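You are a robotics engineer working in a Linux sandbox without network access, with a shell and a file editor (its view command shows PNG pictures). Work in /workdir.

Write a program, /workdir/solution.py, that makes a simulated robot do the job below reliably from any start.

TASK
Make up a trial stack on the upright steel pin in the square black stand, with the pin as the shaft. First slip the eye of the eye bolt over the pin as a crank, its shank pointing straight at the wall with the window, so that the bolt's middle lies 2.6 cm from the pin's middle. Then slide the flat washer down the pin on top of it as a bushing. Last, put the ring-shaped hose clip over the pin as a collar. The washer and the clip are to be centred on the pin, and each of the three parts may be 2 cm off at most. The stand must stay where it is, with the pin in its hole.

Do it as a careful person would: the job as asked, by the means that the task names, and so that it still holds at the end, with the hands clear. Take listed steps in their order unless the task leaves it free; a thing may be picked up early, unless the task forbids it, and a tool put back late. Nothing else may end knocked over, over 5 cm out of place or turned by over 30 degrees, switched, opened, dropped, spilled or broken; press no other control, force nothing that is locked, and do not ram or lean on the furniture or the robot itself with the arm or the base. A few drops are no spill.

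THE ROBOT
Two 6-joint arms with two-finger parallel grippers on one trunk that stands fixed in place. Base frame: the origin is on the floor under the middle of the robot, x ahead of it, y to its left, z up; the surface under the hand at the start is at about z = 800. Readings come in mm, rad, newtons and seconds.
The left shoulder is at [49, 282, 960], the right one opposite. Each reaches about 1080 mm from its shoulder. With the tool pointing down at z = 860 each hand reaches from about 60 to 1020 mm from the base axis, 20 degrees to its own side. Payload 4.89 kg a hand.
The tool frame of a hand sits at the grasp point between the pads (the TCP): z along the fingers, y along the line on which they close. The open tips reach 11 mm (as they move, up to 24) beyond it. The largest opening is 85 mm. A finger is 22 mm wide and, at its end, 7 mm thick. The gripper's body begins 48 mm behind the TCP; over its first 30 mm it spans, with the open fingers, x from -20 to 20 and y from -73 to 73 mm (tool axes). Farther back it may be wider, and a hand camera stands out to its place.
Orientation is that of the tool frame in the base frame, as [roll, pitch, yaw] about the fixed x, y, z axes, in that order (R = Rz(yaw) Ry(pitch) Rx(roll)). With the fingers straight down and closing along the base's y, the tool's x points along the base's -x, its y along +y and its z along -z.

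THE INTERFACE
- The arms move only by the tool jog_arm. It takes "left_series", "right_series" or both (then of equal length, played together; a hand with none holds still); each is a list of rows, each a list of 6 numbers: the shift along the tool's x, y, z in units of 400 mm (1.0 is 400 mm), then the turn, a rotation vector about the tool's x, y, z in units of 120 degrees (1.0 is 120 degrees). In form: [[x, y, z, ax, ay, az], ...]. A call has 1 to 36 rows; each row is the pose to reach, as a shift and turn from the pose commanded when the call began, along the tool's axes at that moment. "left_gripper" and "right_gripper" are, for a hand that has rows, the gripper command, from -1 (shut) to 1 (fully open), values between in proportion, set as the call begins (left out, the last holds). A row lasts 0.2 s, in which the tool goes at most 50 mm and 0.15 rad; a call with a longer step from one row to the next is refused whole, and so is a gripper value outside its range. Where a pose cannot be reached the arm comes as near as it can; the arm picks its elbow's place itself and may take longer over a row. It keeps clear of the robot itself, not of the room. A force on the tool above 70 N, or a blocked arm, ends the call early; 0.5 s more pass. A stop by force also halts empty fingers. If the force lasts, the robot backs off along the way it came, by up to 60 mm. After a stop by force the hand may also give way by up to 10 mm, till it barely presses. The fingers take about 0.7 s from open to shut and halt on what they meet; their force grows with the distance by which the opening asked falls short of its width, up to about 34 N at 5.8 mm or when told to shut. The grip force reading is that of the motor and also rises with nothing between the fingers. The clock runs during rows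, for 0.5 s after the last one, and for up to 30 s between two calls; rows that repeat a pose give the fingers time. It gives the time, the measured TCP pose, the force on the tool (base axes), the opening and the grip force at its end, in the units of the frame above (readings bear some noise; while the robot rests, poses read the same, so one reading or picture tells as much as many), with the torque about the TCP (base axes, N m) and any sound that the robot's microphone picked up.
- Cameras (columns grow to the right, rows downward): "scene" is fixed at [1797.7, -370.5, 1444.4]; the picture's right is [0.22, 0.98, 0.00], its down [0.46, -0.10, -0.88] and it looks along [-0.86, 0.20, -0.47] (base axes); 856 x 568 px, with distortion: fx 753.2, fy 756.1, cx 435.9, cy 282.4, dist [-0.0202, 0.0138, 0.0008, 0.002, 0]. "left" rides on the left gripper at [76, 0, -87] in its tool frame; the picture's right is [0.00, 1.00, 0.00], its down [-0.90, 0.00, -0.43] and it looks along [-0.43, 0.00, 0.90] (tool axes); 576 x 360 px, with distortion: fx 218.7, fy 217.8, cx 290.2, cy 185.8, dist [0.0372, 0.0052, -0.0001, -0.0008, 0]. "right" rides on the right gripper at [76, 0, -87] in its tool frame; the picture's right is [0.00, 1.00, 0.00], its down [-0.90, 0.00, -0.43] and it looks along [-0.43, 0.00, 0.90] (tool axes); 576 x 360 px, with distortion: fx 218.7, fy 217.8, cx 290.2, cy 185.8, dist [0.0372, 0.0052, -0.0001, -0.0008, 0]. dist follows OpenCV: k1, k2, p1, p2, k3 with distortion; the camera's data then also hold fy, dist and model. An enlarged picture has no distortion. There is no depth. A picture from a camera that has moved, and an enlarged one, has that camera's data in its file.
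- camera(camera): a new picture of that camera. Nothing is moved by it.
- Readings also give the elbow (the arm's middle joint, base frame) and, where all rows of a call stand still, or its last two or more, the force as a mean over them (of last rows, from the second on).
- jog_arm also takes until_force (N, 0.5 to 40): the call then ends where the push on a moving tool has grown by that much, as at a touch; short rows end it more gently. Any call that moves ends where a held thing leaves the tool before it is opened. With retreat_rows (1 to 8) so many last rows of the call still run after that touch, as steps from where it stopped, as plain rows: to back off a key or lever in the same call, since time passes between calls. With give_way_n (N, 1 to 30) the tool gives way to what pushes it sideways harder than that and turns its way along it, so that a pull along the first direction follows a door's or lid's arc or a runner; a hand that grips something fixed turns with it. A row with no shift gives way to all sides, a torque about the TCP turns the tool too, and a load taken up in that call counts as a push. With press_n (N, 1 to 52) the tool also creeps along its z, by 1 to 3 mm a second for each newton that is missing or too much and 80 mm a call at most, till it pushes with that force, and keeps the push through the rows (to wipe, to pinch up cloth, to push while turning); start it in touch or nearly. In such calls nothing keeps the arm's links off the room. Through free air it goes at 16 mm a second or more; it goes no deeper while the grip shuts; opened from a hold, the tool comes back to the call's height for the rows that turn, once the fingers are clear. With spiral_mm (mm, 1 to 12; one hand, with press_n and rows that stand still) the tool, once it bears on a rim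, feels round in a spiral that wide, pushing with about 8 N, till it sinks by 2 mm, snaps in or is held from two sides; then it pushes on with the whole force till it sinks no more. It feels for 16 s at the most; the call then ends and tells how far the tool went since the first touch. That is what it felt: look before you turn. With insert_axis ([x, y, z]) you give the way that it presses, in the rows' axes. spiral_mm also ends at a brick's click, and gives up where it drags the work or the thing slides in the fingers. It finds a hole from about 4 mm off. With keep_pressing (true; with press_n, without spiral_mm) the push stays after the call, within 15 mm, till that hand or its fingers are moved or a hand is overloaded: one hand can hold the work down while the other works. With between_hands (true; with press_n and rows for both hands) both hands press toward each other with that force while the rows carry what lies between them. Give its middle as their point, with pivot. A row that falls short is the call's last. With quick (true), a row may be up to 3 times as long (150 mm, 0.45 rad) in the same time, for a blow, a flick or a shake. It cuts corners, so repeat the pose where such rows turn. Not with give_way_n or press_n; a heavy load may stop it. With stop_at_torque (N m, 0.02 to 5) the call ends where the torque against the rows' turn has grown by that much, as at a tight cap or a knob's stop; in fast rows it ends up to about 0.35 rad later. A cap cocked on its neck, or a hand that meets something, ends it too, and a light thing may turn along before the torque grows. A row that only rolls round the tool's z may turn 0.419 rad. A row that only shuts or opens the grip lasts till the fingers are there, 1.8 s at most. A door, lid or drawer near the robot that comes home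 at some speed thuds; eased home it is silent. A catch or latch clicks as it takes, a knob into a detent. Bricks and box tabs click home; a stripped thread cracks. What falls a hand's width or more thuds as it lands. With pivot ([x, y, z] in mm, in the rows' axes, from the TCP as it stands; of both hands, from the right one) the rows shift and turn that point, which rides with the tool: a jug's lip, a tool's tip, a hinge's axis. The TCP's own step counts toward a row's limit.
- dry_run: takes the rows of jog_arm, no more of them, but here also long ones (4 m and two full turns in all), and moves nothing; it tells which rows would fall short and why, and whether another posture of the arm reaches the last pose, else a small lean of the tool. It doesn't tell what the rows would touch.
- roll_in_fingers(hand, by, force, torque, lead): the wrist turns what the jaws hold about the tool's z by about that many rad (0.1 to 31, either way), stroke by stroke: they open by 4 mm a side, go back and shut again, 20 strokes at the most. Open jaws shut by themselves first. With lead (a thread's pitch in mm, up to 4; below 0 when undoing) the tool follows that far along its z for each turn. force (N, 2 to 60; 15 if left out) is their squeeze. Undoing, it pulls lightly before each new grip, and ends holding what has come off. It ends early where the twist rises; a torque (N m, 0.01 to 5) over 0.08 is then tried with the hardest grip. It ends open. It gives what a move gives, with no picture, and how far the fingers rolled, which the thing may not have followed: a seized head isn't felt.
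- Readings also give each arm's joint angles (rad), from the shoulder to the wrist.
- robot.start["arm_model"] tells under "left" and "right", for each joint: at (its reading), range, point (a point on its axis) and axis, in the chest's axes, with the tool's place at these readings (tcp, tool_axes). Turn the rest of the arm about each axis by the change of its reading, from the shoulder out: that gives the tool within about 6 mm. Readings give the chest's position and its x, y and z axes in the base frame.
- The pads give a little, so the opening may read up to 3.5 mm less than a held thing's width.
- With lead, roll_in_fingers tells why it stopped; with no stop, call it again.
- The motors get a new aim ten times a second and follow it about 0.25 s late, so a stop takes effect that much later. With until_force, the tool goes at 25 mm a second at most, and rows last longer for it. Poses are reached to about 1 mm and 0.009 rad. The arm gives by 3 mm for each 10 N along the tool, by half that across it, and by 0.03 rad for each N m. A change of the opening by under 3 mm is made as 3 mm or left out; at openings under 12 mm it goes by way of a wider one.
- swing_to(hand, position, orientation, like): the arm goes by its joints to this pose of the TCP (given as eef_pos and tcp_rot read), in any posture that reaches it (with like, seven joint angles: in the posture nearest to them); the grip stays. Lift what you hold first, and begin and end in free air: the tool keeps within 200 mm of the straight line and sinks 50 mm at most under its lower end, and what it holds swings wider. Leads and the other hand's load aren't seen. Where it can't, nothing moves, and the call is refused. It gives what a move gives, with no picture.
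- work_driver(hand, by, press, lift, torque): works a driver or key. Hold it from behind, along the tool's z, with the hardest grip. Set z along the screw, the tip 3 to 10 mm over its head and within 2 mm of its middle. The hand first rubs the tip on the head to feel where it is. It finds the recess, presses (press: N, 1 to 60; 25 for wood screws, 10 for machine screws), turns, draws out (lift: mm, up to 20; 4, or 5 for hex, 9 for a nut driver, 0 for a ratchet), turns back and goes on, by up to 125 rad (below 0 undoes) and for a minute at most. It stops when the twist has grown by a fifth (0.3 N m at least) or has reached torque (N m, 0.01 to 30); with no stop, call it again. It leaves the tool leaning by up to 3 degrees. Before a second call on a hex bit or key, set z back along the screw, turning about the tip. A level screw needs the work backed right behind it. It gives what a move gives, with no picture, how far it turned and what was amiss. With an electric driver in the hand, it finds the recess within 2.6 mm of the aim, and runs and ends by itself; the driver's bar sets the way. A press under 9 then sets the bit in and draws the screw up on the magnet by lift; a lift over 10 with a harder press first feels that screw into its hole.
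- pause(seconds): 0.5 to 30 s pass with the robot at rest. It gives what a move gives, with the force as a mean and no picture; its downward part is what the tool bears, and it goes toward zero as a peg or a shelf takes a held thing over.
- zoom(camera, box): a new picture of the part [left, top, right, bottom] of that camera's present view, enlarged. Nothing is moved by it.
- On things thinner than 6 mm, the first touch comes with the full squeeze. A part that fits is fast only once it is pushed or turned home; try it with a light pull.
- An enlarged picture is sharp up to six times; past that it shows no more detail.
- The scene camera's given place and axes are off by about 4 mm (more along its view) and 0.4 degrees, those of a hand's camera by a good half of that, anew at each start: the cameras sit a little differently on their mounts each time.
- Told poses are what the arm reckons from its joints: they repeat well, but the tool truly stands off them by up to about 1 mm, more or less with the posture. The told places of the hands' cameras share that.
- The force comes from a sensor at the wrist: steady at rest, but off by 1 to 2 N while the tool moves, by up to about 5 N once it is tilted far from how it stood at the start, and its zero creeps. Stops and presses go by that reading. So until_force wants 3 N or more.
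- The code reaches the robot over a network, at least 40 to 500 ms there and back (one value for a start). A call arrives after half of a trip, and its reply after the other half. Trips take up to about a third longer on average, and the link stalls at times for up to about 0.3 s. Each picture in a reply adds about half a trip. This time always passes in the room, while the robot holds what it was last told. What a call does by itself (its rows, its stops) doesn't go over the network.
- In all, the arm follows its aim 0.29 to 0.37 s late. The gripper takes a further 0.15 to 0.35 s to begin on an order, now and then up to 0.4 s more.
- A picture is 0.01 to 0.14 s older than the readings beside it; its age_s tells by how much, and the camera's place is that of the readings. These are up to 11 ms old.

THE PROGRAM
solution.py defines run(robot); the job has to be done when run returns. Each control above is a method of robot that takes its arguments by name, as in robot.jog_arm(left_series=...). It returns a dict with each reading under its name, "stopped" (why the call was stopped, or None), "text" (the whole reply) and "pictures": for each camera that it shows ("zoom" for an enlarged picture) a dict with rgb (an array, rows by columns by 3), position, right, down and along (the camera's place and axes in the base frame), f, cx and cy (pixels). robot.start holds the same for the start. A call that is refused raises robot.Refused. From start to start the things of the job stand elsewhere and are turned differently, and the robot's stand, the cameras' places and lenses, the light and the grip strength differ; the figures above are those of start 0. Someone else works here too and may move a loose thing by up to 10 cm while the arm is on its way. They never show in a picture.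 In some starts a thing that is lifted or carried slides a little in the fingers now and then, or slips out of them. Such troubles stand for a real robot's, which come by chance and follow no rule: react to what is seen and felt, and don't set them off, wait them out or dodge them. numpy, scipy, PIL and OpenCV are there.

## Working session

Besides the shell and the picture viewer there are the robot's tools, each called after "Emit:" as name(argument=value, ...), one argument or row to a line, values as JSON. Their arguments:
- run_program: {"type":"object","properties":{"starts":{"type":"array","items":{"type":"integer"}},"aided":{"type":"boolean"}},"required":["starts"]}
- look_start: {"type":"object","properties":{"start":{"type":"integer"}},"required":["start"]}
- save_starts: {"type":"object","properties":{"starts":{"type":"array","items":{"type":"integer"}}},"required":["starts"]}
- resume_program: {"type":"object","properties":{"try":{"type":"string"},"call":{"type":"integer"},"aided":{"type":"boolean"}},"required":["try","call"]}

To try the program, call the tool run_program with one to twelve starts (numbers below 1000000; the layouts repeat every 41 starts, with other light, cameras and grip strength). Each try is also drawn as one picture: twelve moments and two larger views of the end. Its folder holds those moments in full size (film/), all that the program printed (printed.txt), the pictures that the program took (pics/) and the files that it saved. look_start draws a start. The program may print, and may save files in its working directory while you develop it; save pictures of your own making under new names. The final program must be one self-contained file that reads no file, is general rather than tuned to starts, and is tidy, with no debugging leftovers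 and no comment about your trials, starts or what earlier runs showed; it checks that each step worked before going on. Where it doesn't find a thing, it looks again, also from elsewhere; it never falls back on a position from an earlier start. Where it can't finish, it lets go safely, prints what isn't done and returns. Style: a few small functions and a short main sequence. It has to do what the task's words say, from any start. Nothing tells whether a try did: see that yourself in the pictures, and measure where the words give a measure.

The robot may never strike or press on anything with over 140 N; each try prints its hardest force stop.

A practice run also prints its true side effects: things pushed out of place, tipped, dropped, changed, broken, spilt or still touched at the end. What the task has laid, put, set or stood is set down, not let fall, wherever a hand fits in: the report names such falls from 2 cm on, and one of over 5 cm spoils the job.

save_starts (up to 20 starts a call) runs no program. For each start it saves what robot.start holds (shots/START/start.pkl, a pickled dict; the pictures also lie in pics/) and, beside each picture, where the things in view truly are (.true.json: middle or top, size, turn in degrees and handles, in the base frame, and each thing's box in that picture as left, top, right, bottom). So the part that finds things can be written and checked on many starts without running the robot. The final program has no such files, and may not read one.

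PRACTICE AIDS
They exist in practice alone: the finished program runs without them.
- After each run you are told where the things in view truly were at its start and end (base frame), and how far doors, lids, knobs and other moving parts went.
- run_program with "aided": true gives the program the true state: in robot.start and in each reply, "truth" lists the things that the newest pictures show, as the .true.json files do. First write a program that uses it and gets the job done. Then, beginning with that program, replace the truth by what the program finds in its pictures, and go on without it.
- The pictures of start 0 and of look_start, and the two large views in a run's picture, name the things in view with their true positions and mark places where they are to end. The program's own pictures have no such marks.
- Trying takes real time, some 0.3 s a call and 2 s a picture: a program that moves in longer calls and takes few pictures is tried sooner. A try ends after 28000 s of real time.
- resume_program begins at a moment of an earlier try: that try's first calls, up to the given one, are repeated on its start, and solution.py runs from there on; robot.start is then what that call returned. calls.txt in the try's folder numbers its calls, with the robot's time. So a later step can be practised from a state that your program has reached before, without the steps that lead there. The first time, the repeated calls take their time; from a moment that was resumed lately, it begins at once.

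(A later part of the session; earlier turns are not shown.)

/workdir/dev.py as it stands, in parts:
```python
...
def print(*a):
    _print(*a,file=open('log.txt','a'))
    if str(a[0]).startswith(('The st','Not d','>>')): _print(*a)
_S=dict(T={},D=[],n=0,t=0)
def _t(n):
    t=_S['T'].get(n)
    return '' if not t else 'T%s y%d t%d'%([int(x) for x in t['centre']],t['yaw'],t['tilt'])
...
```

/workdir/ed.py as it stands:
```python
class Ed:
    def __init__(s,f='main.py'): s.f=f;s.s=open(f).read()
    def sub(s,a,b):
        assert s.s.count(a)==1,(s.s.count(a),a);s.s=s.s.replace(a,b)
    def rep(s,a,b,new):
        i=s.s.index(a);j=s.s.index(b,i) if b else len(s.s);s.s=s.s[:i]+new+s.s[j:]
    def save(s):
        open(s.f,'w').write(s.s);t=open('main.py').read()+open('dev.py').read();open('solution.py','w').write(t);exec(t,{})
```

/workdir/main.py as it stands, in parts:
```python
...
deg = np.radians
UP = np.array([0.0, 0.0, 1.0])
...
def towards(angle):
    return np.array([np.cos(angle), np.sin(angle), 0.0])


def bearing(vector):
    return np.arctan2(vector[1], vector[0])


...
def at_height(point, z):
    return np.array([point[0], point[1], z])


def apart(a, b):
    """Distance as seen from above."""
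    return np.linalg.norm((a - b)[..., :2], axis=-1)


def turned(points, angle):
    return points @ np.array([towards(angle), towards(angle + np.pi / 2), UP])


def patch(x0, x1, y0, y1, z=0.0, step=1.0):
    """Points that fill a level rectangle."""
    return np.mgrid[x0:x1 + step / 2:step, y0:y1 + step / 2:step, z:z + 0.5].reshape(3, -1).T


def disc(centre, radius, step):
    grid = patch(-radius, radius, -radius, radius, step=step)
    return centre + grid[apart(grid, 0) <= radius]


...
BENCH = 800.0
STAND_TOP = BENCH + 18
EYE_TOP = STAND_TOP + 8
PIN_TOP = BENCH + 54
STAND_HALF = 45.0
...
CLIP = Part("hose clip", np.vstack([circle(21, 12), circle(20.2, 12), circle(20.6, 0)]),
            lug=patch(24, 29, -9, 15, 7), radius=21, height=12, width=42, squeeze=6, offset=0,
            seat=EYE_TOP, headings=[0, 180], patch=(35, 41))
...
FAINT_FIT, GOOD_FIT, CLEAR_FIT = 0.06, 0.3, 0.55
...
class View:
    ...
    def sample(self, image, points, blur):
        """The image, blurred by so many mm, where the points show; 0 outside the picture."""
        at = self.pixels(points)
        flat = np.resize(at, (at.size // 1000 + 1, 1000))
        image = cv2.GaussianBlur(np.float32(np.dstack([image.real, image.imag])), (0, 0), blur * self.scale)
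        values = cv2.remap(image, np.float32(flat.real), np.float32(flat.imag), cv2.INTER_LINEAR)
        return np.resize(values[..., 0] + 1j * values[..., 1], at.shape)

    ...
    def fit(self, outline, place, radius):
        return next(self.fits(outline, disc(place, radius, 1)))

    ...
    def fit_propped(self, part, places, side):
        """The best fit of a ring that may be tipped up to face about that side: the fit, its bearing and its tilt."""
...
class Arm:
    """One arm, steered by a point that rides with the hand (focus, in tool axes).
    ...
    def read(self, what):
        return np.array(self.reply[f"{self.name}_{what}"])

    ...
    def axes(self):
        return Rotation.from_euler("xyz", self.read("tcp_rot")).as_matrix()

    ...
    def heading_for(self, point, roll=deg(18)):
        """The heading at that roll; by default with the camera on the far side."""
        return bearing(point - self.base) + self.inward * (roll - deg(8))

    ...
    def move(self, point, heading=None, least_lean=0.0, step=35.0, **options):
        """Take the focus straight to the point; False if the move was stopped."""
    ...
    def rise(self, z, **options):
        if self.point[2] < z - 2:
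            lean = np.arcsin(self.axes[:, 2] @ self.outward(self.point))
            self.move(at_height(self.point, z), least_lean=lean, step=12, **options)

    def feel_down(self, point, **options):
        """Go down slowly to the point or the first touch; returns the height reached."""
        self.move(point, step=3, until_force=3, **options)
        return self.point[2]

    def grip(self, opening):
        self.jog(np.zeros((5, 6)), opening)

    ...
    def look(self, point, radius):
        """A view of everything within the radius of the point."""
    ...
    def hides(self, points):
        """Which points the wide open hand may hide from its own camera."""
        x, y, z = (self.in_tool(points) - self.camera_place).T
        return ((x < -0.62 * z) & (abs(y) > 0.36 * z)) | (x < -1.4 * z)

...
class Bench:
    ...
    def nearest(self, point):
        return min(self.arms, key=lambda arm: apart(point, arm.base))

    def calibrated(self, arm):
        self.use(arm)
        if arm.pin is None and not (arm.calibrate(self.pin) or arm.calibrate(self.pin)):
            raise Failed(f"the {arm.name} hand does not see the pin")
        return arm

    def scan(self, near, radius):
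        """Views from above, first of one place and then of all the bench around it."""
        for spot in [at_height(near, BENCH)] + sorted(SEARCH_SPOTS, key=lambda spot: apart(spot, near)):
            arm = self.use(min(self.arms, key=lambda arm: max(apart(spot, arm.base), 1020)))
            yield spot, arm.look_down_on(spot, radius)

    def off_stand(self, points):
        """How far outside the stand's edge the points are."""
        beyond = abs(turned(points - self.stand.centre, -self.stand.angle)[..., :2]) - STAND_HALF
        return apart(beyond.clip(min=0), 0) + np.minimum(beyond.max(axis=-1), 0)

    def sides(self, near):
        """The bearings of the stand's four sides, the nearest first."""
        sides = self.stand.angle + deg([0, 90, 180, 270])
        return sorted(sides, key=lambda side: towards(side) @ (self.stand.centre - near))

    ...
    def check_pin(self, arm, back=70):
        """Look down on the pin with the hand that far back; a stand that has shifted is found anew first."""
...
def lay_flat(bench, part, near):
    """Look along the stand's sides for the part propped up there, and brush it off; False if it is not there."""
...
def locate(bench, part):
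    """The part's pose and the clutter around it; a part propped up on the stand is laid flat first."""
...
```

```bash
cd /workdir && for s in 85 87; do echo "== $s"; sed -E 's/ +/ /g' runs/023_start$s/log.txt | grep -vE "is_seated|calibrate|thread False" | cut -c1-140 | awk '/find washer/{f=1} f' | head -64; done
```

```text
== 85
 57 find washer [614.2 -60.6 800. ] 0 0.13 0.90 0.77 T[615, -60, 801] y63 t0
 63 pick_up True right [613.1 -60.6 800.1] w24.1 g15.3 0.64 T[613, -60, 801] y63 t0
 68 aim True pin[761.1 24.6 854. ] focus[-0.8 -1.8 24. ] w24.1 0.69 0.68@0 T[729, -13, 835] y63 t0
>> drop washer 15 T[725, -58, 801] y67 t0
 83 find washer [723.8 -58.7 800. ] 0 0.75 0.76 0.73 T[725, -58, 801] y67 t0
 86 fit_propped [723.6 -59.2 800. ] 0.76 f180 t0 T[725, -58, 801] y67 t0
 88 fit_propped [763.2 -69.2 804.1] 0.05 f360 t20 T[725, -58, 801] y67 t0
100 fit_propped [757.2 45.5 810.4] 0.07 f150 t59 T[725, -58, 801] y67 t0
102 fit_propped [767. 45.9 811.3] 0.05 f30 t70 T[725, -58, 801] y67 t0
102 lay_flat Falseleft[825.4 50.3 868.1] w85.3 g0.1T[763, 26, 829] y-135 t0 T[725, -58, 801] y67 t0
108 pick_up True left [724.7 -59. 800.1] w23.5 g12.9 0.63 T[725, -58, 801] y66 t0
113 aim True pin[762.6 25. 854. ] focus[ 0.6 -0.3 24. ] w23.5 0.67 0.66@6 T[731, -12, 836] y111 t0
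>> drop washer 22 T[702, 24, 801] y108 t0
129 find washer [701.8 22.7 800. ] 0 0.74 0.78 0.61 T[702, 24, 801] y108 t0
136 pick_up True right [699.6 21.8 800.5] w24.1 g13.3 0.59 T[700, 21, 801] y108 t1
 !STOP 137 stopped in row 2 (right hand): the held thing left the tool; the commanded pose is now the
147 find washer [697. 30.5 800. ] 0 0.74 0.76 0.81 T[698, 31, 801] y145 t0
153 pick_up True right [696.6 30.9 800.3] w24.1 g12.5 0.64 T[697, 31, 801] y144 t0
158 aim True pin[761.6 24.6 854. ] focus[-1. -1.6 24. ] w24.1 0.66 0.65@6 T[730, -14, 835] y114 t0
162 thread True [762.2 24.8 826.2] w24.1 g12.4 T[764, 26, 827] y114 t0
172 find hose clip [897.3 184.1 800. ] 212 0.83 T[894, 182, 806] y-53 t0
179 pick_up True left [899.6 184.1 798.4] w42.0 g23.3 0.59 T[895, 181, 806] y-53 t0
184 aim True pin[762.5 24.8 854. ] focus[ 0. 0. 24.] w42.0 0.72 0.29@0 T[803, -15, 842] y-1 t3
>> drop hose clip -1 T[819, -27, 816] y-2 t43
228 find hose clip none 0.67 0.73 0.23 0.07 T[819, -27, 816] y-2 t43
232 fit_propped [817.8 -19.9 813.5] 0.78 f285 t40 T[819, -27, 816] y-2 t43
240 lay_flat Trueright[762. -45.8 879.5] w85.3 g0.1T[763, 26, 829] y-135 t0 0.69 T[830, -39, 806] y-34 t0
244 find hose clip [830.2 -36.5 800. ] 236 0.72 T[830, -39, 806] y-34 t0
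247 fit_propped [831.4 -37.9 800. ] 0.60 f270 t0 T[830, -39, 806] y-34 t0
253 fit_propped [832.2 -22.7 810.5] 0.19 f0 t29 T[830, -39, 806] y-34 t0
258 fit_propped [717.8 -21.6 816.1] 0.05 f239 t50 T[830, -39, 806] y-34 t0
262 fit_propped [718.7 -2.4 819.7] 0.05 f119 t70 T[830, -39, 806] y-34 t0
262 lay_flat Falseleft[697.9 52.1 867.5] w85.3 g0.0T[763, 26, 829] y-135 t0 T[830, -39, 806] y-34 t0
273 nudge_clear right[761.9 -45.1 879.5] w85.3 g0.0T[763, 26, 829] y-135 t0 0.69 0.70 T[854, -67, 806] y-49 t0
277 find hose clip [855.5 -64.4 800. ] 221 0.73 T[854, -67, 806] y-49 t0
283 pick_up True right [857. -63.1 798.4] w42.0 g25.7 0.61 T[853, -66, 806] y-49 t0
288 aim True pin[761.4 24.7 854. ] focus[ 0. 0. 24.] w42.0 0.75 0.29@-12 T[802, -16, 842] y0 t0
>> drop hose clip 7 T[818, -13, 818] y50 t35
334 find hose clip none 0.70 0.64 0.16 0.13 T[818, -13, 818] y50 t35
338 fit_propped [815.5 -13.1 816.1] 0.46 f90 t50 T[818, -13, 818] y50 t35
360 lay_flat Trueleft[736.7 -25.6 879. ] w85.3 g0.1T[737, 46, 829] y-118 t0 0.67 T[806, 40, 815] y70 t36
374 find hose clip [804.1 36.5 800. ] 330 0.27 0.20 0.32 0.29 T[806, 40, 815] y70 t36
377 fit_propped [801.6 38.1 810.5] 0.59 f76 t29 T[806, 40, 815] y70 t36
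384 lay_flat Trueleft[737.5 -26.4 879.5] w85.3 g0.1T[737, 46, 829] y-118 t0 0.64 T[812, 50, 806] y46 t0
389 find hose clip [807.9 52.2 800. ] 316 0.74 T[812, 50, 806] y46 t0
392 fit_propped [808.2 54.1 800. ] 0.59 f16 t0 T[812, 50, 806] y46 t0
404 fit_propped [815.4 33.1 813.5] 0.12 f376 t40 T[812, 50, 806] y46 t0
409 fit_propped [692.2 13.1 821. ] 0.07 f166 t90 T[812, 50, 806] y46 t0
414 fit_propped [747.7 -41.1 821. ] 0.05 f226 t90 T[812, 50, 806] y46 t0
414 lay_flat Falseright[705.7 -70.1 869.4] w84.7 g0.0T[737, 46, 829] y-118 t0 T[812, 50, 806] y46 t0
426 nudge_clear left[737.1 -25.6 879.1] w85.3 g0.1T[737, 46, 829] y-118 t0 0.58 0.67 T[828, 82, 806] y25 t0
431 find hose clip [825.3 85.4 800. ] 296 0.74 T[828, 82, 806] y25 t0
438 pick_up True left [824.7 86.3 798.3] w41.5 g20.0 0.54 T[827, 81, 806] y26 t0
443 aim True pin[736.8 44.9 854. ] focus[-2.2 -0.7 24. ] w41.5 0.82 0.33@-6 T[787, 17, 842] y8 t0
447 thread True [736.8 44.8 824.1] w41.5 g20.1 T[738, 41, 832] y8 t0
The stack is made up.
cpu 157
== 87
104 find washer [639.8 -50.9 800. ] 0 0.11 0.11 0.16 0.12 0.90 0.80 T[640, -52, 801] y-51 t0
110 pick_up True right [638.6 -51.8 800.1] w23.7 g13.7 0.65 T[640, -53, 801] y-50 t0
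115 aim True pin[812. 25.9 854. ] focus[-1. -1.3 24. ] w23.7 0.69 0.70@0 T[780, -14, 835] y-110 t0
>> drop washer 13 T[773, -56, 801] y-105 t0
130 find washer [772.8 -55.6 800. ] 0 0.72 0.76 0.75 T[773, -56, 801] y-105 t0
133 fit_propped [771.9 -56.3 800. ] 0.74 f180 t0 T[773, -56, 801] y-105 t0
135 fit_propped [818.1 -69.4 811.8] 0.04 f330 t80 T[773, -56, 801] y-105 t0
147 fit_propped [754.2 -6.7 810.4] 0.02 f135 t59 T[773, -56, 801] y-105 t0
149 fit_propped [812.4 45.1 800. ] 0.02 f0 t0 T[773, -56, 801] y-105 t0
149 lay_flat Falseleft[875.7 52. 868.6] w85.3 g0.0T[813, 26, 829] y-135 t0 T[773, -56, 801] y-105 t0
155 pick_up True left [772.8 -56.6 800.1] w23.9 g13.9 0.64 T[773, -56, 801] y-105 t0
160 aim True pin[812.2 25.3 854. ] focus[ 0.2 -0.8 24. ] w23.9 0.67 0.74@0 T[780, -13, 835] y-60 t0
>> drop washer 18 T[749, 14, 801] y-60 t0
176 find washer [747.8 12.9 800. ] 0 0.72 0.80 0.59 T[749, 14, 801] y-60 t0
179 fit_propped [747.6 13.7 800. ] 0.38 f90 t0 T[749, 14, 801] y-60 t0
183 fit_propped [744.8 3. 811.8] 0.48 f239 t80 T[749, 14, 801] y-60 t0
190 lay_flat Trueright[812.4 -44.9 878.8] w85.3 g0.2T[813, 26, 829] y-135 t0 0.71 T[749, 14, 801] y-60 t0
194 find washer [748.4 14.5 800. ] 0 0.87 T[749, 14, 801] y-60 t0
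197 fit_propped [747.6 13.3 800. ] 0.41 f90 t0 T[749, 14, 801] y-60 t0
201 fit_propped [744.5 3. 811.8] 0.51 f225 t80 T[749, 14, 801] y-60 t0
208 lay_flat Trueright[812.1 -43.5 878.6] w85.3 g0.1T[813, 26, 829] y-135 t0 0.75 T[749, 14, 801] y-60 t0
212 find washer [748.6 14.6 800. ] 0 0.86 T[749, 14, 801] y-60 t0
215 fit_propped [744. 17. 811.3] 0.34 f105 t70 T[749, 14, 801] y-60 t0
222 lay_flat Trueleft[812.7 -43.9 878.6] w85.3 g0.1T[813, 26, 829] y-135 t0 0.74 T[749, 14, 801] y-60 t0
227 find washer [747.4 13. 800. ] 0 0.63 T[749, 14, 801] y-60 t0
230 fit_propped [747.6 13.9 800. ] 0.43 f90 t0 T[749, 14, 801] y-60 t0
234 fit_propped [744.7 3. 811.8] 0.54 f239 t80 T[749, 14, 801] y-60 t0
241 lay_flat Trueright[812.7 -43.9 878.5] w85.3 g0.1T[813, 26, 829] y-135 t0 0.71 T[749, 14, 801] y-60 t0
247 pick_up True right [746.9 14.4 800.2] w23.2 g11.4 0.60 T[748, 13, 801] y-60 t0
252 aim True pin[812.1 25.8 854. ] focus[-1.5 -0.9 24. ] w23.2 0.69 0.67@6 T[780, -14, 835] y-105 t0
256 thread True [812.2 26. 826.2] w23.2 g11.7 T[812, 25, 827] y-105 t0
266 find hose clip [983.2 48. 800. ] 209 0.79 T[981, 46, 806] y-55 t0
266 plan_slide left [905.2 100. ] 25 T[981, 46, 806] y-55 t0
275 slide_clear left[926.9 87.5 797.9] w48.4 g0.1 0.78 T[913, 91, 806] y-45 t0
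279 find hose clip [914.7 93.7 800. ] 218 0.75 T[913, 91, 806] y-45 t0
286 pick_up True left [915.6 94.5 798.9] w42.0 g22.1 0.61 T[912, 91, 806] y-44 t0
291 aim True pin[812.5 25.9 854. ] focus[ 0.9 -1. 24. ] w42.0 0.78 0.32@-12 T[854, -14, 842] y1 t1
>> drop hose clip 8 T[882, -7, 815] y31 t34
316 find hose clip [876.9 -7.3 800. ] 298 0.68 0.74 0.51 0.14 T[882, -7, 815] y31 t34
319 fit_propped [876.8 -3.2 810.5] 0.50 f15 t29 T[882, -7, 815] y31 t34
326 lay_flat Trueleft[812.2 -44.2 879.5] w84.8 g0.0T[813, 26, 829] y-135 t0 0.64 T[898, -11, 806] y13 t0
331 find hose clip [895.6 -6.3 800. ] 283 0.75 T[898, -11, 806] y13 t0
334 fit_propped [896.7 -4.7 800. ] 0.47 f0 t0 T[898, -11, 806] y13 t0
340 fit_propped [896.7 -15.9 807.2] 0.41 f345 t20 T[898, -11, 806] y13 t0
348 lay_flat Trueright[812. -44.8 879.7] w85.3 g0.1T[813, 26, 829] y-135 t0 0.66 T[898, -11, 806] y13 t0
352 find hose clip [896.5 -5.9 800. ] 278 0.73 T[898, -11, 806] y13 t0
356 fit_propped [896.6 -4.2 800. ] 0.47 f0 t0 T[898, -11, 806] y13 t0
362 fit_propped [897.1 -16.2 807.2] 0.42 f345 t20 T[898, -11, 806] y13 t0
370 lay_flat Trueright[811.4 -43.7 879.2] w84.8 g0.0T[813, 26, 829] y-135 t0 0.68 T[898, -11, 806] y13 t0
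374 find hose clip [896.8 -6.1 800. ] 279 0.71 T[898, -11, 806] y13 t0
378 fit_propped [896.8 -4.4 800. ] 0.50 f0 t0 T[898, -11, 806] y13 t0
384 fit_propped [897.2 -16.2 807.2] 0.42 f345 t20 T[898, -11, 806] y13 t0
392 lay_flat Trueright[812.3 -44.5 878.9] w85.3 g0.1T[813, 26, 829] y-135 t0 0.65 T[898, -11, 806] y13 t0
401 nudge_clear right[811.7 -44. 878.1] w85.3 g0.1T[813, 26, 829] y-135 t0 0.57 0.68 T[922, 16, 806] y-3 t0
405 find hose clip [921.9 20.6 800. ] 263 0.74 T[922, 16, 806] y-3 t0
405 plan_slide left [895.9 72.6] 39 T[922, 16, 806] y-3 t0
415 slide_clear left[929.8 51.6 798. ] w48.0 g0.1 0.76 T[892, 40, 806] y14 t0
419 find hose clip [889.8 44.1 800. ] 283 0.73 T[892, 40, 806] y14 t0
426 pick_up True left [890. 45.9 798.4] w42.0 g22.4 0.55 T[892, 39, 806] y15 t0
431 aim True pin[812.7 26. 854. ] focus[-3.7 -0.9 24. ] w42.0 0.74 0.39@-6 T[853, -17, 842] y2 t0
>> drop hose clip 0 T[870, -22, 816] y10 t41
476 find hose clip none 0.70 0.75 0.21 0.15 T[870, -22, 816] y10 t41
480 fit_propped [865.6 -19.2 813.5] 0.56 f345 t40 T[870, -22, 816] y10 t41
488 lay_flat Trueright[812. -43.4 879.6] w85.3 g0.0T[813, 26, 829] y-135 t0 0.66 T[892, -27, 806] y-27 t0
```

```bash
cd /workdir && cat > e_.py <<'E'
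from ed import Ed
e=Ed()
e.rep('        if fit.score > GOOD_FIT and tilt > 0:','def locate(','''        if fit.score < GOOD_FIT:
            continue
        if tilt == 0:
            break
        behind = at_height(fit.place - (part.radius * np.cos(tilt) + 19) * towards(facing), STAND_TOP)
        arm.move(at_height(behind, PIN_TOP + 10), side, opening=0)
        if arm.feel_down(behind) < EYE_TOP + 3:
            arm.move(arm.point + 2 * UP)
            arm.move(arm.point + (2 * part.radius + 25) * towards(facing), side, step=4)
            bench.last_seen[part.name] = arm.point
            return bench.check_pin(arm)
        arm.rise(PIN_TOP + 15)
    return False


''')
e.save()
E
python3 e_.py && sed -n '/^def nudge_clear/,/^# ----.*stacking/p' main.py
```

```text
def nudge_clear(bench, part, pose):
    """With shut fingertips on or in its ring, shift a part on the stand to the free patch, or one beside it away."""
    arm, side = bench.calibrated(bench.nearest(pose.centre)), bench.sides(pose.centre)[0]
    if pose.centre[2] > BENCH:
        heading, goal = THREADING, arm.pin + bench.free_patch(part, pose.centre)
    else:
        heading = min(side + deg([-90, 90]), key=lambda heading: abs(wrapped(heading - THREADING)))
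        goal = pose.centre + (part.radius + 38 - bench.off_stand(pose.centre)) * towards(side)
    arm.focus = Arm.TIP
    arm.move(at_height(pose.centre, PIN_TOP + 10), heading, opening=70)
    ring, score = arm.look(pose.centre, part.radius + 20).fit(part.ring, pose.centre, 2)
    if score < FAINT_FIT:
        return
    lift, play = (3, 9) if part is CLIP else (-0.6, 0)      # the stand itself is never rubbed
    touch = ring + (ring[2] == BENCH) * 4 * towards(side)
    arm.grip(0)
    z = arm.feel_down(touch - 4 * UP) + lift
    if z < ring[2] + 12:
        arm.move(at_height(touch, z))
        arm.move(at_height(goal + play * towards(bearing(goal - ring)), z), step=4)
        bench.last_seen[part.name] = goal
    bench.check_pin(arm)


def lay_flat(bench, part, near):
    """Look along the stand's sides for the part propped up there, and brush it off; False if it is not there."""
    for side in bench.sides(near):
        wall = at_height(bench.stand.centre + STAND_HALF * towards(side), BENCH)
        arm = bench.calibrated(bench.nearest(wall))
        arm.focus = Arm.TIP
        arm.move(at_height(wall + 45 * towards(side), PIN_TOP + 15), side, opening=85)
        places = wall + turned(patch(-6, 32, -56, 56, step=1.15), side)
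        fit, facing, tilt = arm.look(wall + 15 * towards(side), 80).fit_propped(part, places, side)
        if fit.score < GOOD_FIT:
            continue
        if tilt == 0:
            break
        behind = at_height(fit.place - (part.radius * np.cos(tilt) + 19) * towards(facing), STAND_TOP)
        arm.move(at_height(behind, PIN_TOP + 10), side, opening=0)
        if arm.feel_down(behind) < EYE_TOP + 3:
            arm.move(arm.point + 2 * UP)
            arm.move(arm.point + (2 * part.radius + 25) * towards(facing), side, step=4)
            bench.last_seen[part.name] = arm.point
            return bench.check_pin(arm)
        arm.rise(PIN_TOP + 15)
    return False


def locate(bench, part):
    """The part's pose and the clutter around it; a part propped up on the stand is laid flat first."""
    for _ in range(4):
        near = bench.last_seen.get(part.name, bench.pin)
        pose, clutter = bench.find(part)
        flat = pose and (pose.centre[2] > BENCH or bench.off_stand(pose.centre) > part.radius + 6)
        if flat or not lay_flat(bench, part, pose.centre if pose else near):
            break
    if not pose:
        raise Failed(f"the {part.name} is not to be seen")
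    return pose, clutter


# ---------------------------------------------------------------- stacking
```

Emit:
run_program(
  starts=[123,126,128,130,132,133,135,137,139,140,141,142],
)

```text
start 123: the program ran to its end; ended at 238 s after 140 calls; force stops 0; side effects: none; picture: runs/024_start123/film.png
truly, at the start (base frame, mm): eye bolt middle [1055.0, -153.0, 804.0], turned -90.0 degrees; white bench top [945.0, -250.0, 800.0], turned -90.0 degrees; washer middle [702.0, -206.0, 801.0], turned 73.0 degrees; hose clip middle [1007.0, 34.0, 806.0], turned -89.0 degrees
truly, at the end (base frame, mm): eye bolt middle [863.0, -51.0, 822.0], turned -90.0 degrees; white bench top [945.0, -250.0, 800.0], turned -90.0 degrees; washer middle [863.0, -24.0, 827.0], turned 88.0 degrees; hose clip middle [864.0, -21.0, 828.0], turned 177.0 degrees
The stack is made up.

start 126: the program ran to its end; ended at 264 s after 159 calls; force stops 0; side effects: none; picture: runs/024_start126/film.png
truly, at the start (base frame, mm): eye bolt middle [798.0, -224.0, 804.0], turned -90.0 degrees; white bench top [845.0, -200.0, 800.0], turned -90.0 degrees; washer middle [615.0, -60.0, 801.0], turned 63.0 degrees; hose clip middle [894.0, 182.0, 806.0], turned -53.0 degrees; pin stand middle [763.0, -11.0, 809.0], turned -135.0 degrees; dowel pin middle [763.0, 26.0, 829.0], turned -135.0 degrees; usb stick middle [990.0, -200.0, 804.0], turned -94.0 degrees
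truly, at the end (base frame, mm): eye bolt middle [763.0, -1.0, 822.0], turned -90.0 degrees; white bench top [845.0, -200.0, 800.0], turned -90.0 degrees; washer middle [763.0, 26.0, 827.0], turned 64.0 degrees; hose clip middle [763.0, 23.0, 829.0], turned 0.0 degrees
truly, parts that move: bench scale tare button slides from 0 (shut) to 2 (open) mm: -0 at the start, -0 to -0 on the way, -0 at the end; pendant reverse key slides from 0 (shut) to 2 (open) mm: -0 at the start, -0 to -0 on the way, -0 at the end; pendant power key slides from 0 (shut) to 2 (open) mm: -0 at the start, -0 to -0 on the way, -0 at the end; pendant stop key slides from 0 (shut) to 2 (open) mm: -0 at the start, -0 to -0 on the way, -0 at the end
The stack is made up.

start 128: the program ran to its end; ended at 448 s after 200 calls; force stops 0; side effects: none; picture: runs/024_start128/film.png
truly, at the start (base frame, mm): eye bolt middle [1037.0, -82.0, 804.0], turned -90.0 degrees; white bench top [895.0, -200.0, 800.0], turned -90.0 degrees; washer middle [640.0, -52.0, 801.0], turned -51.0 degrees; hose clip middle [981.0, 46.0, 806.0], turned -55.0 degrees; pin stand middle [813.0, -11.0, 809.0], turned -135.0 degrees
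truly, at the end (base frame, mm): eye bolt middle [813.0, -1.0, 822.0], turned -90.0 degrees; white bench top [895.0, -200.0, 800.0], turned -90.0 degrees; washer middle [813.0, 25.0, 827.0], turned -110.0 degrees; hose clip middle [924.0, 56.0, 819.0], turned 44.0 degrees
truly, parts that move: bench scale tare button slides from 0 (shut) to 2 (open) mm: -0 at the start, -0 to -0 on the way, -0 at the end
Not done: hose clip (the hose clip is not to be seen).

start 130: the program ran to its end; ended at 318 s after 168 calls; force stops 0; side effects: none; picture: runs/024_start130/film.png
truly, at the start (base frame, mm): eye bolt middle [1015.0, -116.0, 804.0], turned -90.0 degrees; white bench top [945.0, -150.0, 800.0], turned -90.0 degrees; washer middle [696.0, 58.0, 801.0], turned -83.0 degrees; hose clip middle [985.0, 117.0, 806.0], turned 168.0 degrees; pin stand middle [863.0, 39.0, 809.0], turned -135.0 degrees; dowel pin middle [863.0, 76.0, 829.0], turned -135.0 degrees
truly, at the end (base frame, mm): eye bolt middle [863.0, 49.0, 822.0], turned -90.0 degrees; white bench top [945.0, -150.0, 800.0], turned -90.0 degrees; washer middle [863.0, 75.0, 827.0], turned -95.0 degrees; hose clip middle [865.0, 79.0, 828.0], turned 174.0 degrees
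The stack is made up.

start 132: the program ran to its end; ended at 327 s after 168 calls; force stops 0; side effects: none; picture: runs/024_start132/film.png
truly, at the start (base frame, mm): eye bolt middle [1036.0, -83.0, 804.0], turned -90.0 degrees; white bench top [895.0, -250.0, 800.0], turned -90.0 degrees; washer middle [783.0, -227.0, 801.0], turned 43.0 degrees; hose clip middle [1023.0, 93.0, 806.0], turned -80.0 degrees; dowel pin middle [813.0, -24.0, 829.0], turned -135.0 degrees; pin stand middle [813.0, -61.0, 809.0], turned -135.0 degrees
truly, at the end (base frame, mm): eye bolt middle [813.0, -51.0, 822.0], turned -90.0 degrees; white bench top [895.0, -250.0, 800.0], turned -90.0 degrees; washer middle [812.0, -25.0, 827.0], turned 58.0 degrees; hose clip middle [815.0, -21.0, 828.0], turned 178.0 degrees
The stack is made up.

start 133: the program ran to its end; ended at 219 s after 123 calls; force stops 0; side effects: none; picture: runs/024_start133/film.png
truly, at the start (base frame, mm): eye bolt middle [928.0, -146.0, 804.0], turned -90.0 degrees; white bench top [895.0, -200.0, 800.0], turned -90.0 degrees; washer middle [634.0, -34.0, 801.0], turned -88.0 degrees; hose clip middle [850.0, 106.0, 806.0], turned -23.0 degrees; pin stand middle [813.0, -11.0, 809.0], turned -135.0 degrees; dowel pin middle [813.0, 26.0, 829.0], turned -135.0 degrees
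truly, at the end (base frame, mm): eye bolt middle [813.0, 0.0, 822.0], turned -90.0 degrees; white bench top [895.0, -200.0, 800.0], turned -90.0 degrees; washer middle [813.0, 26.0, 827.0], turned -164.0 degrees; hose clip middle [818.0, 23.0, 829.0], turned 6.0 degrees
truly, parts that move: bench scale tare button slides from 0 (shut) to 2 (open) mm: -0 at the start, -0 to -0 on the way, -0 at the end
The stack is made up.

start 135: the program ran to its end; ended at 255 s after 150 calls; force stops 0; side effects: none; picture: runs/024_start135/film.png
truly, at the start (base frame, mm): eye bolt middle [1035.0, -34.0, 804.0], turned -90.0 degrees; white bench top [945.0, -200.0, 800.0], turned -90.0 degrees; washer middle [825.0, -261.0, 801.0], turned -37.0 degrees; hose clip middle [955.0, 91.0, 806.0], turned -97.0 degrees
truly, at the end (base frame, mm): eye bolt middle [863.0, -1.0, 822.0], turned -90.0 degrees; white bench top [945.0, -200.0, 800.0], turned -90.0 degrees; washer middle [863.0, 25.0, 827.0], turned -17.0 degrees; hose clip middle [863.0, 30.0, 828.0], turned -179.0 degrees
truly, parts that move: bench scale tare button slides from 0 (shut) to 2 (open) mm: -0 at the start, -0 to -0 on the way, -0 at the end
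The stack is made up.

start 137: the program ran to its end; ended at 285 s after 149 calls; force stops 0; side effects: none; picture: runs/024_start137/film.png
truly, at the start (base frame, mm): eye bolt middle [1043.0, 8.0, 804.0], turned -90.0 degrees; white bench top [895.0, -150.0, 800.0], turned -90.0 degrees; washer middle [864.0, -180.0, 801.0], turned -89.0 degrees; hose clip middle [954.0, 153.0, 806.0], turned 94.0 degrees; dowel pin middle [813.0, 76.0, 829.0], turned -135.0 degrees
truly, at the end (base frame, mm): eye bolt middle [813.0, 49.0, 822.0], turned -90.0 degrees; white bench top [895.0, -150.0, 800.0], turned -90.0 degrees; washer middle [814.0, 75.0, 827.0], turned -74.0 degrees; hose clip middle [815.0, 81.0, 828.0], turned 168.0 degrees
truly, parts that move: bench scale tare button slides from 0 (shut) to 2 (open) mm: -0 at the start, -0 to -0 on the way, -0 at the end
The stack is made up.

start 139: the program ran to its end; ended at 236 s after 151 calls; force stops 0; side effects: none; picture: runs/024_start139/film.png
truly, at the start (base frame, mm): eye bolt middle [974.0, -202.0, 804.0], turned -90.0 degrees; white bench top [945.0, -200.0, 800.0], turned -90.0 degrees; washer middle [764.0, -199.0, 801.0], turned 179.0 degrees; hose clip middle [981.0, 159.0, 806.0], turned -42.0 degrees
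truly, at the end (base frame, mm): eye bolt middle [863.0, -1.0, 822.0], turned -90.0 degrees; white bench top [945.0, -200.0, 800.0], turned -90.0 degrees; washer middle [862.0, 25.0, 827.0], turned -165.0 degrees; hose clip middle [864.0, 22.0, 829.0], turned 2.0 degrees
truly, parts that move: bench scale tare button slides from 0 (shut) to 2 (open) mm: -0 at the start, -0 to -0 on the way, -0 at the end
The stack is made up.

start 140: the program ran to its end; ended at 306 s after 141 calls; force stops 0; side effects: none; picture: runs/024_start140/film.png
truly, at the start (base frame, mm): eye bolt middle [976.0, -30.0, 804.0], turned -90.0 degrees; white bench top [945.0, -200.0, 800.0], turned -90.0 degrees; washer middle [728.0, -158.0, 801.0], turned -99.0 degrees; hose clip middle [1035.0, 99.0, 806.0], turned 162.0 degrees; pin stand middle [863.0, -11.0, 809.0], turned -135.0 degrees; dowel pin middle [863.0, 26.0, 829.0], turned -135.0 degrees
truly, at the end (base frame, mm): eye bolt middle [863.0, -1.0, 822.0], turned -90.0 degrees; white bench top [945.0, -200.0, 800.0], turned -90.0 degrees; washer middle [862.0, 26.0, 827.0], turned -84.0 degrees; hose clip middle [865.0, 30.0, 828.0], turned 178.0 degrees
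The stack is made up.

start 141: the program ran to its end; ended at 217 s after 123 calls; force stops 0; side effects: none; picture: runs/024_start141/film.png
truly, at the start (base frame, mm): eye bolt middle [843.0, -155.0, 804.0], turned -90.0 degrees; white bench top [895.0, -200.0, 800.0], turned -90.0 degrees; washer middle [706.0, 2.0, 801.0], turned 5.0 degrees; hose clip middle [986.0, 43.0, 806.0], turned -169.0 degrees; dowel pin middle [813.0, 26.0, 829.0], turned -135.0 degrees; pin stand middle [813.0, -11.0, 809.0], turned -135.0 degrees
truly, at the end (base frame, mm): eye bolt middle [813.0, 0.0, 822.0], turned -90.0 degrees; white bench top [895.0, -200.0, 800.0], turned -90.0 degrees; washer middle [813.0, 25.0, 827.0], turned 5.0 degrees; hose clip middle [815.0, 31.0, 828.0], turned 175.0 degrees
truly, parts that move: bench scale tare button slides from 0 (shut) to 2 (open) mm: -0 at the start, -0 to -0 on the way, -0 at the end
The stack is made up.

start 142: the program ran to its end; ended at 250 s after 147 calls; force stops 0; side effects: none; picture: runs/024_start142/film.png
truly, at the start (base frame, mm): eye bolt middle [1044.0, -96.0, 804.0], turned -90.0 degrees; white bench top [895.0, -200.0, 800.0], turned -90.0 degrees; washer middle [696.0, -57.0, 801.0], turned -98.0 degrees; hose clip middle [954.0, 157.0, 806.0], turned -66.0 degrees
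truly, at the end (base frame, mm): eye bolt middle [813.0, -1.0, 822.0], turned -90.0 degrees; white bench top [895.0, -200.0, 800.0], turned -90.0 degrees; washer middle [813.0, 26.0, 827.0], turned -98.0 degrees; hose clip middle [813.0, 20.0, 829.0], turned 1.0 degrees
The stack is made up.
```

```bash
cd /workdir && sed -E 's/ +/ /g' runs/024_start128/log.txt | cut -c1-160; ls runs/024_start128 runs/024_start128/film
```

```text
 13 calibrate right True [811.8 24.9 854. ] 0.61 0.79 0.78 
 32 find eye bolt [1038.2 -55.8 800. ] 268 0.08 0.25 0.70 0.68 
 32 plan_slide right [ 882.2 -120.8] -1 
 41 slide_clear right[ 880.4 -121.7 800.3] w0.0 g24.7 0.64 
 45 find eye bolt [ 881.6 -121.3 800. ] 271 0.67 
 51 pick_up True right [ 880.4 -122. 800.3] w7.8 g34.3 0.57 
 56 aim True pin[811.8 24.8 854. ] focus[30.1 -0.8 24. ] w7.8 0.73 0.66@-6 
 60 thread True [812.3 25. 819.2] w7.8 g34.7 
 65 is_seated True 0.67 0.79@0 
 86 find washer [638.8 -52.7 800. ] 0 0.14 0.11 0.12 0.11 0.90 0.79 
 92 pick_up True right [639.2 -52.8 799.9] w23.6 g10.6 0.67 
 97 aim True pin[811.9 24.7 854. ] focus[-1.6 -0.9 24. ] w23.6 0.67 0.70@0 
101 thread True [811.9 24.1 825.9] w23.6 g11.4 
106 is_seated True 0.55 0.64@-12 
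111 find hose clip [985.2 47.4 800. ] 209 0.82 
111 plan_slide left [894.2 73.4] 25 
118 calibrate left True [813. 24.7 854. ] 0.74 0.83 0.72 
128 slide_clear left[915.6 59.1 797.9] w48.4 g0.0 0.74 
132 find hose clip [904.3 65.1 800. ] 218 0.77 
139 pick_up True left [905.1 65.7 798.7] w41.9 g20.5 0.64 
 !STOP 140 stopped in row 2 (left hand): the held thing left the tool; the commanded pose is now the 
178 find hose clip none 0.68 0.74 0.05 
182 fit_propped [857.6 -1.1 819.7] 0.03 f59 t70 
188 fit_propped [820.8 -63.2 821. ] 0.04 f330 t90 
193 fit_propped [766.3 -4.7 818.2] 0.03 f105 t59 
197 fit_propped [802.1 -58.6 819.7] 0.04 f210 t70 
197 lay_flat Falseright[749.1 -76.5 869.3] w85.2 g0.0 
Not done: hose clip (the hose clip is not to be seen).
cpu 63
runs/024_start128:
calls.txt
data.pkl
end.png
film
film.png
log.txt
pics
printed.txt
solution.py

runs/024_start128/film:
00_0s.png
01_25s.png
02_43s.png
03_76s.png
04_105s.png
05_134s.png
06_159s.png
07_200s.png
08_253s.png
09_318s.png
10_376s.png
11_448s.png
```

View /workdir/runs/024_start128/film.png

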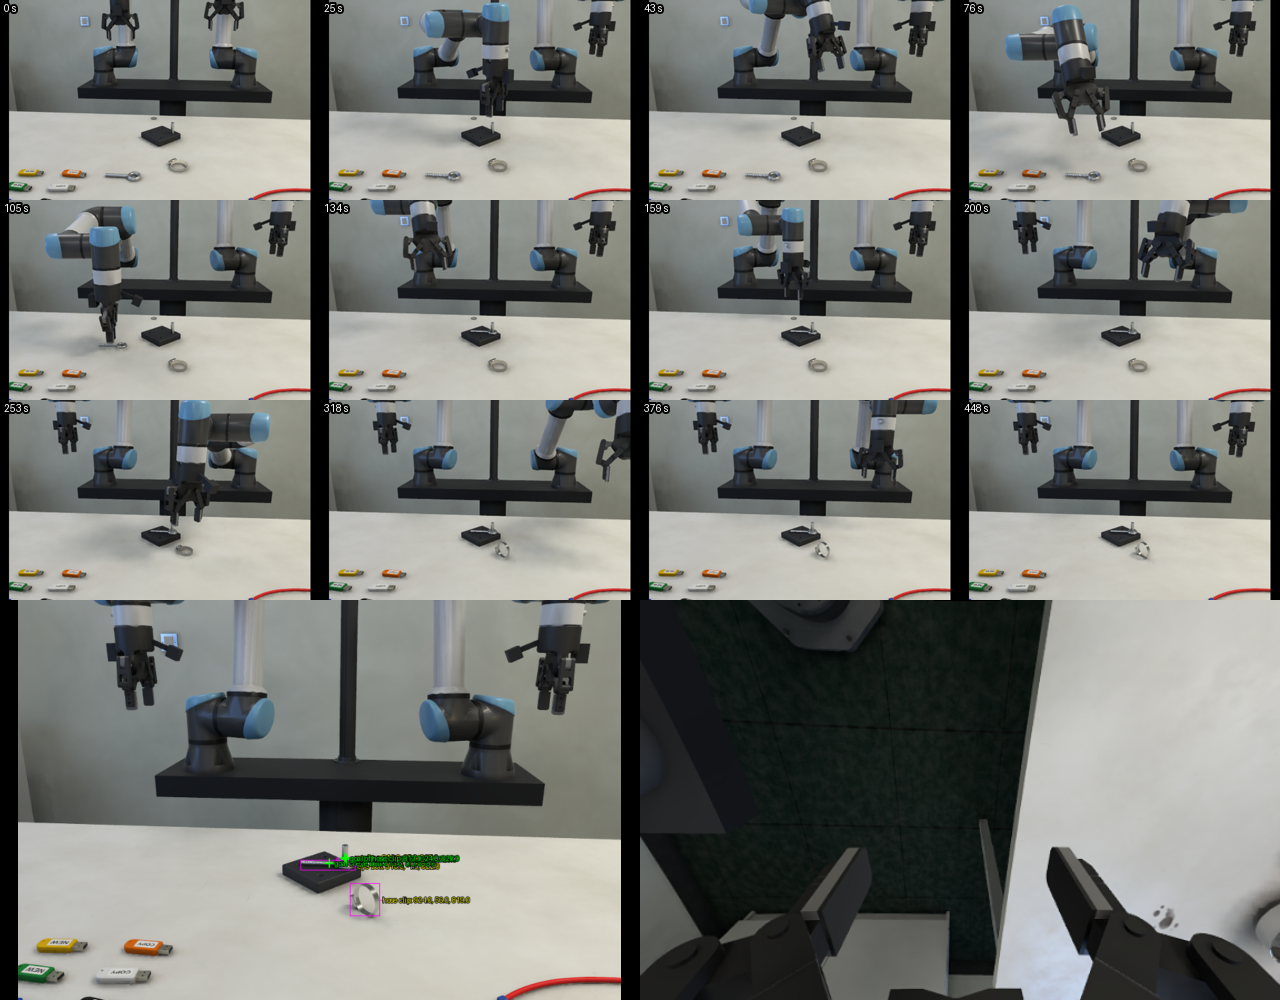

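```bash
cd /workdir && cat show.py ev7.py; python3 - <<'E'
import pickle,numpy as np
for r,lo in (('024_start128',139),('023_start82',215)):
    D=pickle.load(open(f'runs/{r}/data.pkl','rb'))
    print(r,[(d['n'],d['who'],np.round(d['P'][:2]).tolist()) for d in D if d['n']>=lo][:22])
E
```

```text
# show.py out cols width run:n,n,n run:n ...
import sys,pickle,glob
from PIL import Image, ImageDraw
out,cols,w=sys.argv[1],int(sys.argv[2]),int(sys.argv[3])
ims=[]
for a in sys.argv[4:]:
    r,ns=a.split(':')
    for f in sorted(glob.glob('runs/%s/data.pkl'%r)):
        D=pickle.load(open(f,'rb'))
        for d in D:
            if any(k==str(d['n']) or k==d['who']+'/'+str(d['part']).split()[-1] for k in ns.split(',')):
                i=Image.fromarray(d['pic']['rgb']);s=w/max(i.size);i=i.resize((int(i.width*s),int(i.height*s)),Image.LANCZOS)
                ImageDraw.Draw(i).text((3,3),'%s %d'%(f.split('/')[1],d['n']),fill=(255,0,0));ims.append(i)
h=max(i.height for i in ims)
W=Image.new('RGB',(cols*w,h*((len(ims)+cols-1)//cols)))
for k,i in enumerate(ims): W.paste(i,(k%cols*w,k//cols*h))
W.save(out)
exec(open('main.py').read())
import pickle,glob,sys
np.set_printoptions(precision=2,suppress=True,linewidth=200)
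def tru(T,n):
    t=T.get(n)
    if not t: return None
    y=deg(t.get('yaw',0));c=at_height(t['centre'],800)
    if n=='eye bolt': return c-26.5*towards(y)
    if n=='hose clip': return c-3.5*towards(y-np.pi/2)
    return c
def inside(v,c,r):
    px=v.pixels(c+circle(r,0)[:,:3]);h,w=v.grey.shape
    return px.real.min()>0 and px.imag.min()>0 and px.real.max()<w and px.imag.max()<h
def views(pat):
    for f in sorted(glob.glob('runs/%s/data.pkl'%pat)):
        for d in pickle.load(open(f,'rb')):
            d['id']='%s:%d'%(f[5:-9],d['n']);yield d
if __name__=='__main__':
  for pat in ('009_start[37]','01[01]*'):
   for d in views(pat):
    if '011_start7' in d['id'] and d['n']>90: continue
    t=tru(d['T'],'washer')
    if d['who'] in('look_down_on','pick_up') and t is not None and d['T']['washer']['centre'][2]<805:
        v=View(d['pic'],d['P'],d['shift'])
        if not inside(v,t,14): continue
    elif d['who']=='is_seated' and d['part']!='hose clip': v=View(d['pic'],d['P'],d['shift']);t=at_height(d['P'],826)
    else: continue
    f=v.fit(WASHER.ring,disc(t,10,1))
    print(d['id'],d['who'][:7],d['part'] if d['who']=='is_seated' else '','%.2f'%f.score,np.array([v.agreement(v.edges,circle(r,2.5),f.place[None],0.3).mean() for r in (7.5,8,8.5,9,9.5,10,10.5,11)]))
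024_start128 [(144, 'sees_pin', [813.0, 25.0]), (146, 'sees_pin', [813.0, 25.0]), (150, 'look_down_on', [905.0, 66.0]), (152, 'look_down_on', [840.0, 150.0]), (154, 'look_down_on', [1020.0, 90.0]), (156, 'look_down_on', [840.0, -90.0]), (159, 'look_down_on', [1020.0, -150.0]), (160, 'inspect', [1142.0, -206.0]), (162, 'look_down_on', [660.0, 90.0]), (165, 'look_down_on', [1020.0, 330.0]), (167, 'look_down_on', [660.0, -150.0]), (169, 'look_down_on', [840.0, 390.0]), (171, 'look_down_on', [660.0, 330.0]), (174, 'look_down_on', [840.0, -330.0]), (176, 'look_down_on', [1020.0, -390.0]), (178, 'look_down_on', [660.0, -390.0]), (182, 'lay_flat', [854.0, 31.0]), (188, 'lay_flat', [854.0, -54.0]), (193, 'lay_flat', [769.0, 31.0]), (197, 'lay_flat', [769.0, -54.0])]
023_start82 [(215, 'look_down_on', [898.0, 86.0]), (216, 'inspect', [911.0, 80.0]), (219, 'inspect', [910.0, 80.0]), (226, 'sees_pin', [865.0, -24.0]), (227, 'aim', [905.0, -59.0]), (232, 'carry', [932.0, -88.0]), (236, 'sees_pin', [864.0, -24.0]), (238, 'sees_pin', [865.0, -24.0]), (242, 'look_down_on', [933.0, -88.0]), (244, 'look_down_on', [840.0, -90.0]), (247, 'look_down_on', [1020.0, -150.0]), (250, 'look_down_on', [1020.0, 90.0]), (252, 'look_down_on', [840.0, 150.0]), (255, 'look_down_on', [840.0, -330.0]), (257, 'look_down_on', [660.0, -150.0]), (259, 'look_down_on', [1020.0, -390.0]), (261, 'look_down_on', [660.0, 90.0]), (263, 'look_down_on', [660.0, -390.0]), (266, 'look_down_on', [1020.0, 330.0]), (268, 'look_down_on', [840.0, 390.0]), (270, 'look_down_on', [660.0, 330.0]), (274, 'lay_flat', [906.0, -103.0])]
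```

```bash
cd /workdir && python3 show.py pics/edge1.png 4 400 024_start128:150,152,154,182 023_start82:242,244,247,274; cp runs/024_start128/end.png pics/edge_end.png
```

```text
(no output)
```

View /workdir/pics/edge1.png

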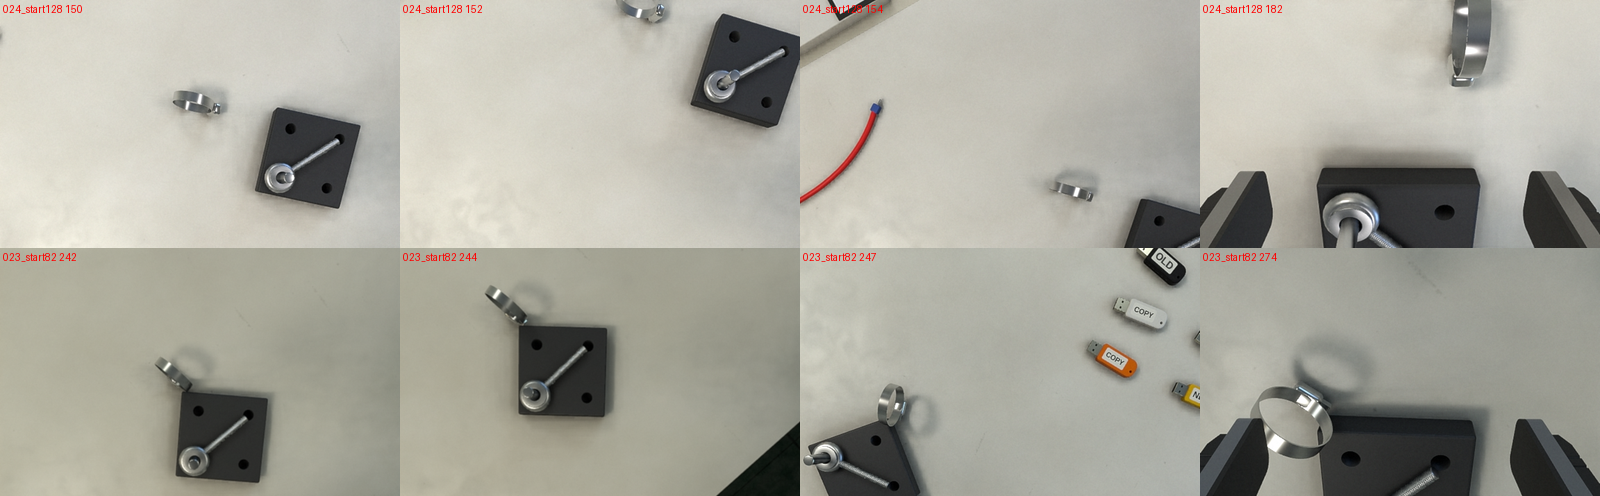

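```bash
cd /workdir && cp main.py main_v6.py && cat > e_.py <<'E'
from ed import Ed
e=Ed()
e.sub('''    def free_patch(self, part, near):''','''    def things_around(self, near):
        """The middles of whatever shows on the bench around a place, the nearest first."""
        spot, view = next(self.scan(near, 135))
        places = disc(spot + 15 * UP, 150, 1.5)
        places = places[(view.sample(view.busy, places, 1).real > 0.3) & (self.off_stand(places) > 10)]
        places = places[~self.arms[0].hides(places)]
        while len(places):
            thing = apart(places, places[np.argmin(apart(places, spot))]) < 50
            yield places[thing].mean(axis=0)
            places = places[~thing]

    def free_patch(self, part, near):''')
e.rep('def lay_flat(','        if fit.score < GOOD_FIT:\n            continue','''def lay_flat(bench, part, near):
    """Look from the side for the part on edge or propped on the stand, and brush it over; False if it is not so."""
    lookouts = [(bench.stand.centre + (STAND_HALF + 13) * towards(side), side) for side in bench.sides(near)]
    lookouts += [(spot, side) for spot in islice(bench.things_around(near), 2) for side in bench.sides(spot)[:2]]
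    for spot, side in sorted(lookouts, key=lambda lookout: apart(lookout[0], near)):
        arm, spot = bench.calibrated(bench.nearest(spot)), at_height(spot, BENCH)
        arm.focus = Arm.TIP
        arm.move(at_height(spot + 32 * towards(side), PIN_TOP + 15), side, opening=85)
        places = spot + turned(patch(-19, 19, -56, 56, step=1.15), side)
        fit, facing, tilt = arm.look(spot, 80).fit_propped(part, places, side)
''')
e.sub("* towards(facing), side, step=4)","* towards(facing), side, step=4, until_force=6)")
e.sub("a part propped up on the stand is laid flat first","a part that is tipped up is laid flat first")
e.save()
E
python3 e_.py && awk 'length>120' main.py
cat > inj4.py <<'E'

# ======== dev: stand the clip on edge, to test the recovery
_carry=carry;_done=[];_rng=np.random.default_rng()
def carry(arm,part,way):
    if sys._getframe(1).f_code.co_name=='put_on_pin' and part is CLIP and len(_done)<14 and sum(_done)<2:
        p=arm.pin+np.array([_rng.uniform(-120,-20),-arm.inward*_rng.uniform(110,170)-37,0])
        h=arm.heading_for(p,deg(188))
        _carry(arm,part,[(at_height(arm.point,880),bearing(arm.axes[:,0])),(at_height(p,880),h)])
        for k in range(8):
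            pass
        a=arm.axes;tip=a.T@(arm.point-arm.read('eef_pos'))
        arm.move(at_height(p,880),h,least_lean=deg(68));arm.move(at_height(p,832),h,least_lean=deg(68),step=8,until_force=5)
        arm.grip(part.width+20);arm.rise(900);arm.move(at_height(p,900),h);arm.grip(part.width-part.squeeze);arm.look(at_height(p,810),60)
        print('>> drop',part.name,_t(part.name));_done.append(45<_S['T'][part.name]['tilt']<135)
        if len(_done)>=3 and not sum(_done): _done.extend([1,1])
        return False
    return _carry(arm,part,way)
E
```

```text
(no output)
```

Emit:
run_program(
  starts=[128],
  aided=true,
)

```text
start 128: the program ran to its end; ended at 314 s after 174 calls; force stops 0; side effects: none; picture: runs/025_start128/film.png
truly, at the start (base frame, mm): eye bolt middle [1037.0, -82.0, 804.0], turned -90.0 degrees; white bench top [895.0, -200.0, 800.0], turned -90.0 degrees; washer middle [640.0, -52.0, 801.0], turned -51.0 degrees; hose clip middle [981.0, 46.0, 806.0], turned -55.0 degrees; pin stand middle [813.0, -11.0, 809.0], turned -135.0 degrees
truly, at the end (base frame, mm): eye bolt middle [815.0, -1.0, 822.0], turned -91.0 degrees; white bench top [895.0, -200.0, 800.0], turned -90.0 degrees; washer middle [814.0, 25.0, 827.0], turned -110.0 degrees; hose clip middle [814.0, 21.0, 829.0], turned 2.0 degrees
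truly, parts that move: bench scale tare button slides from 0 (shut) to 2 (open) mm: -0 at the start, -0 to -0 on the way, -0 at the end
The stack is made up.
```

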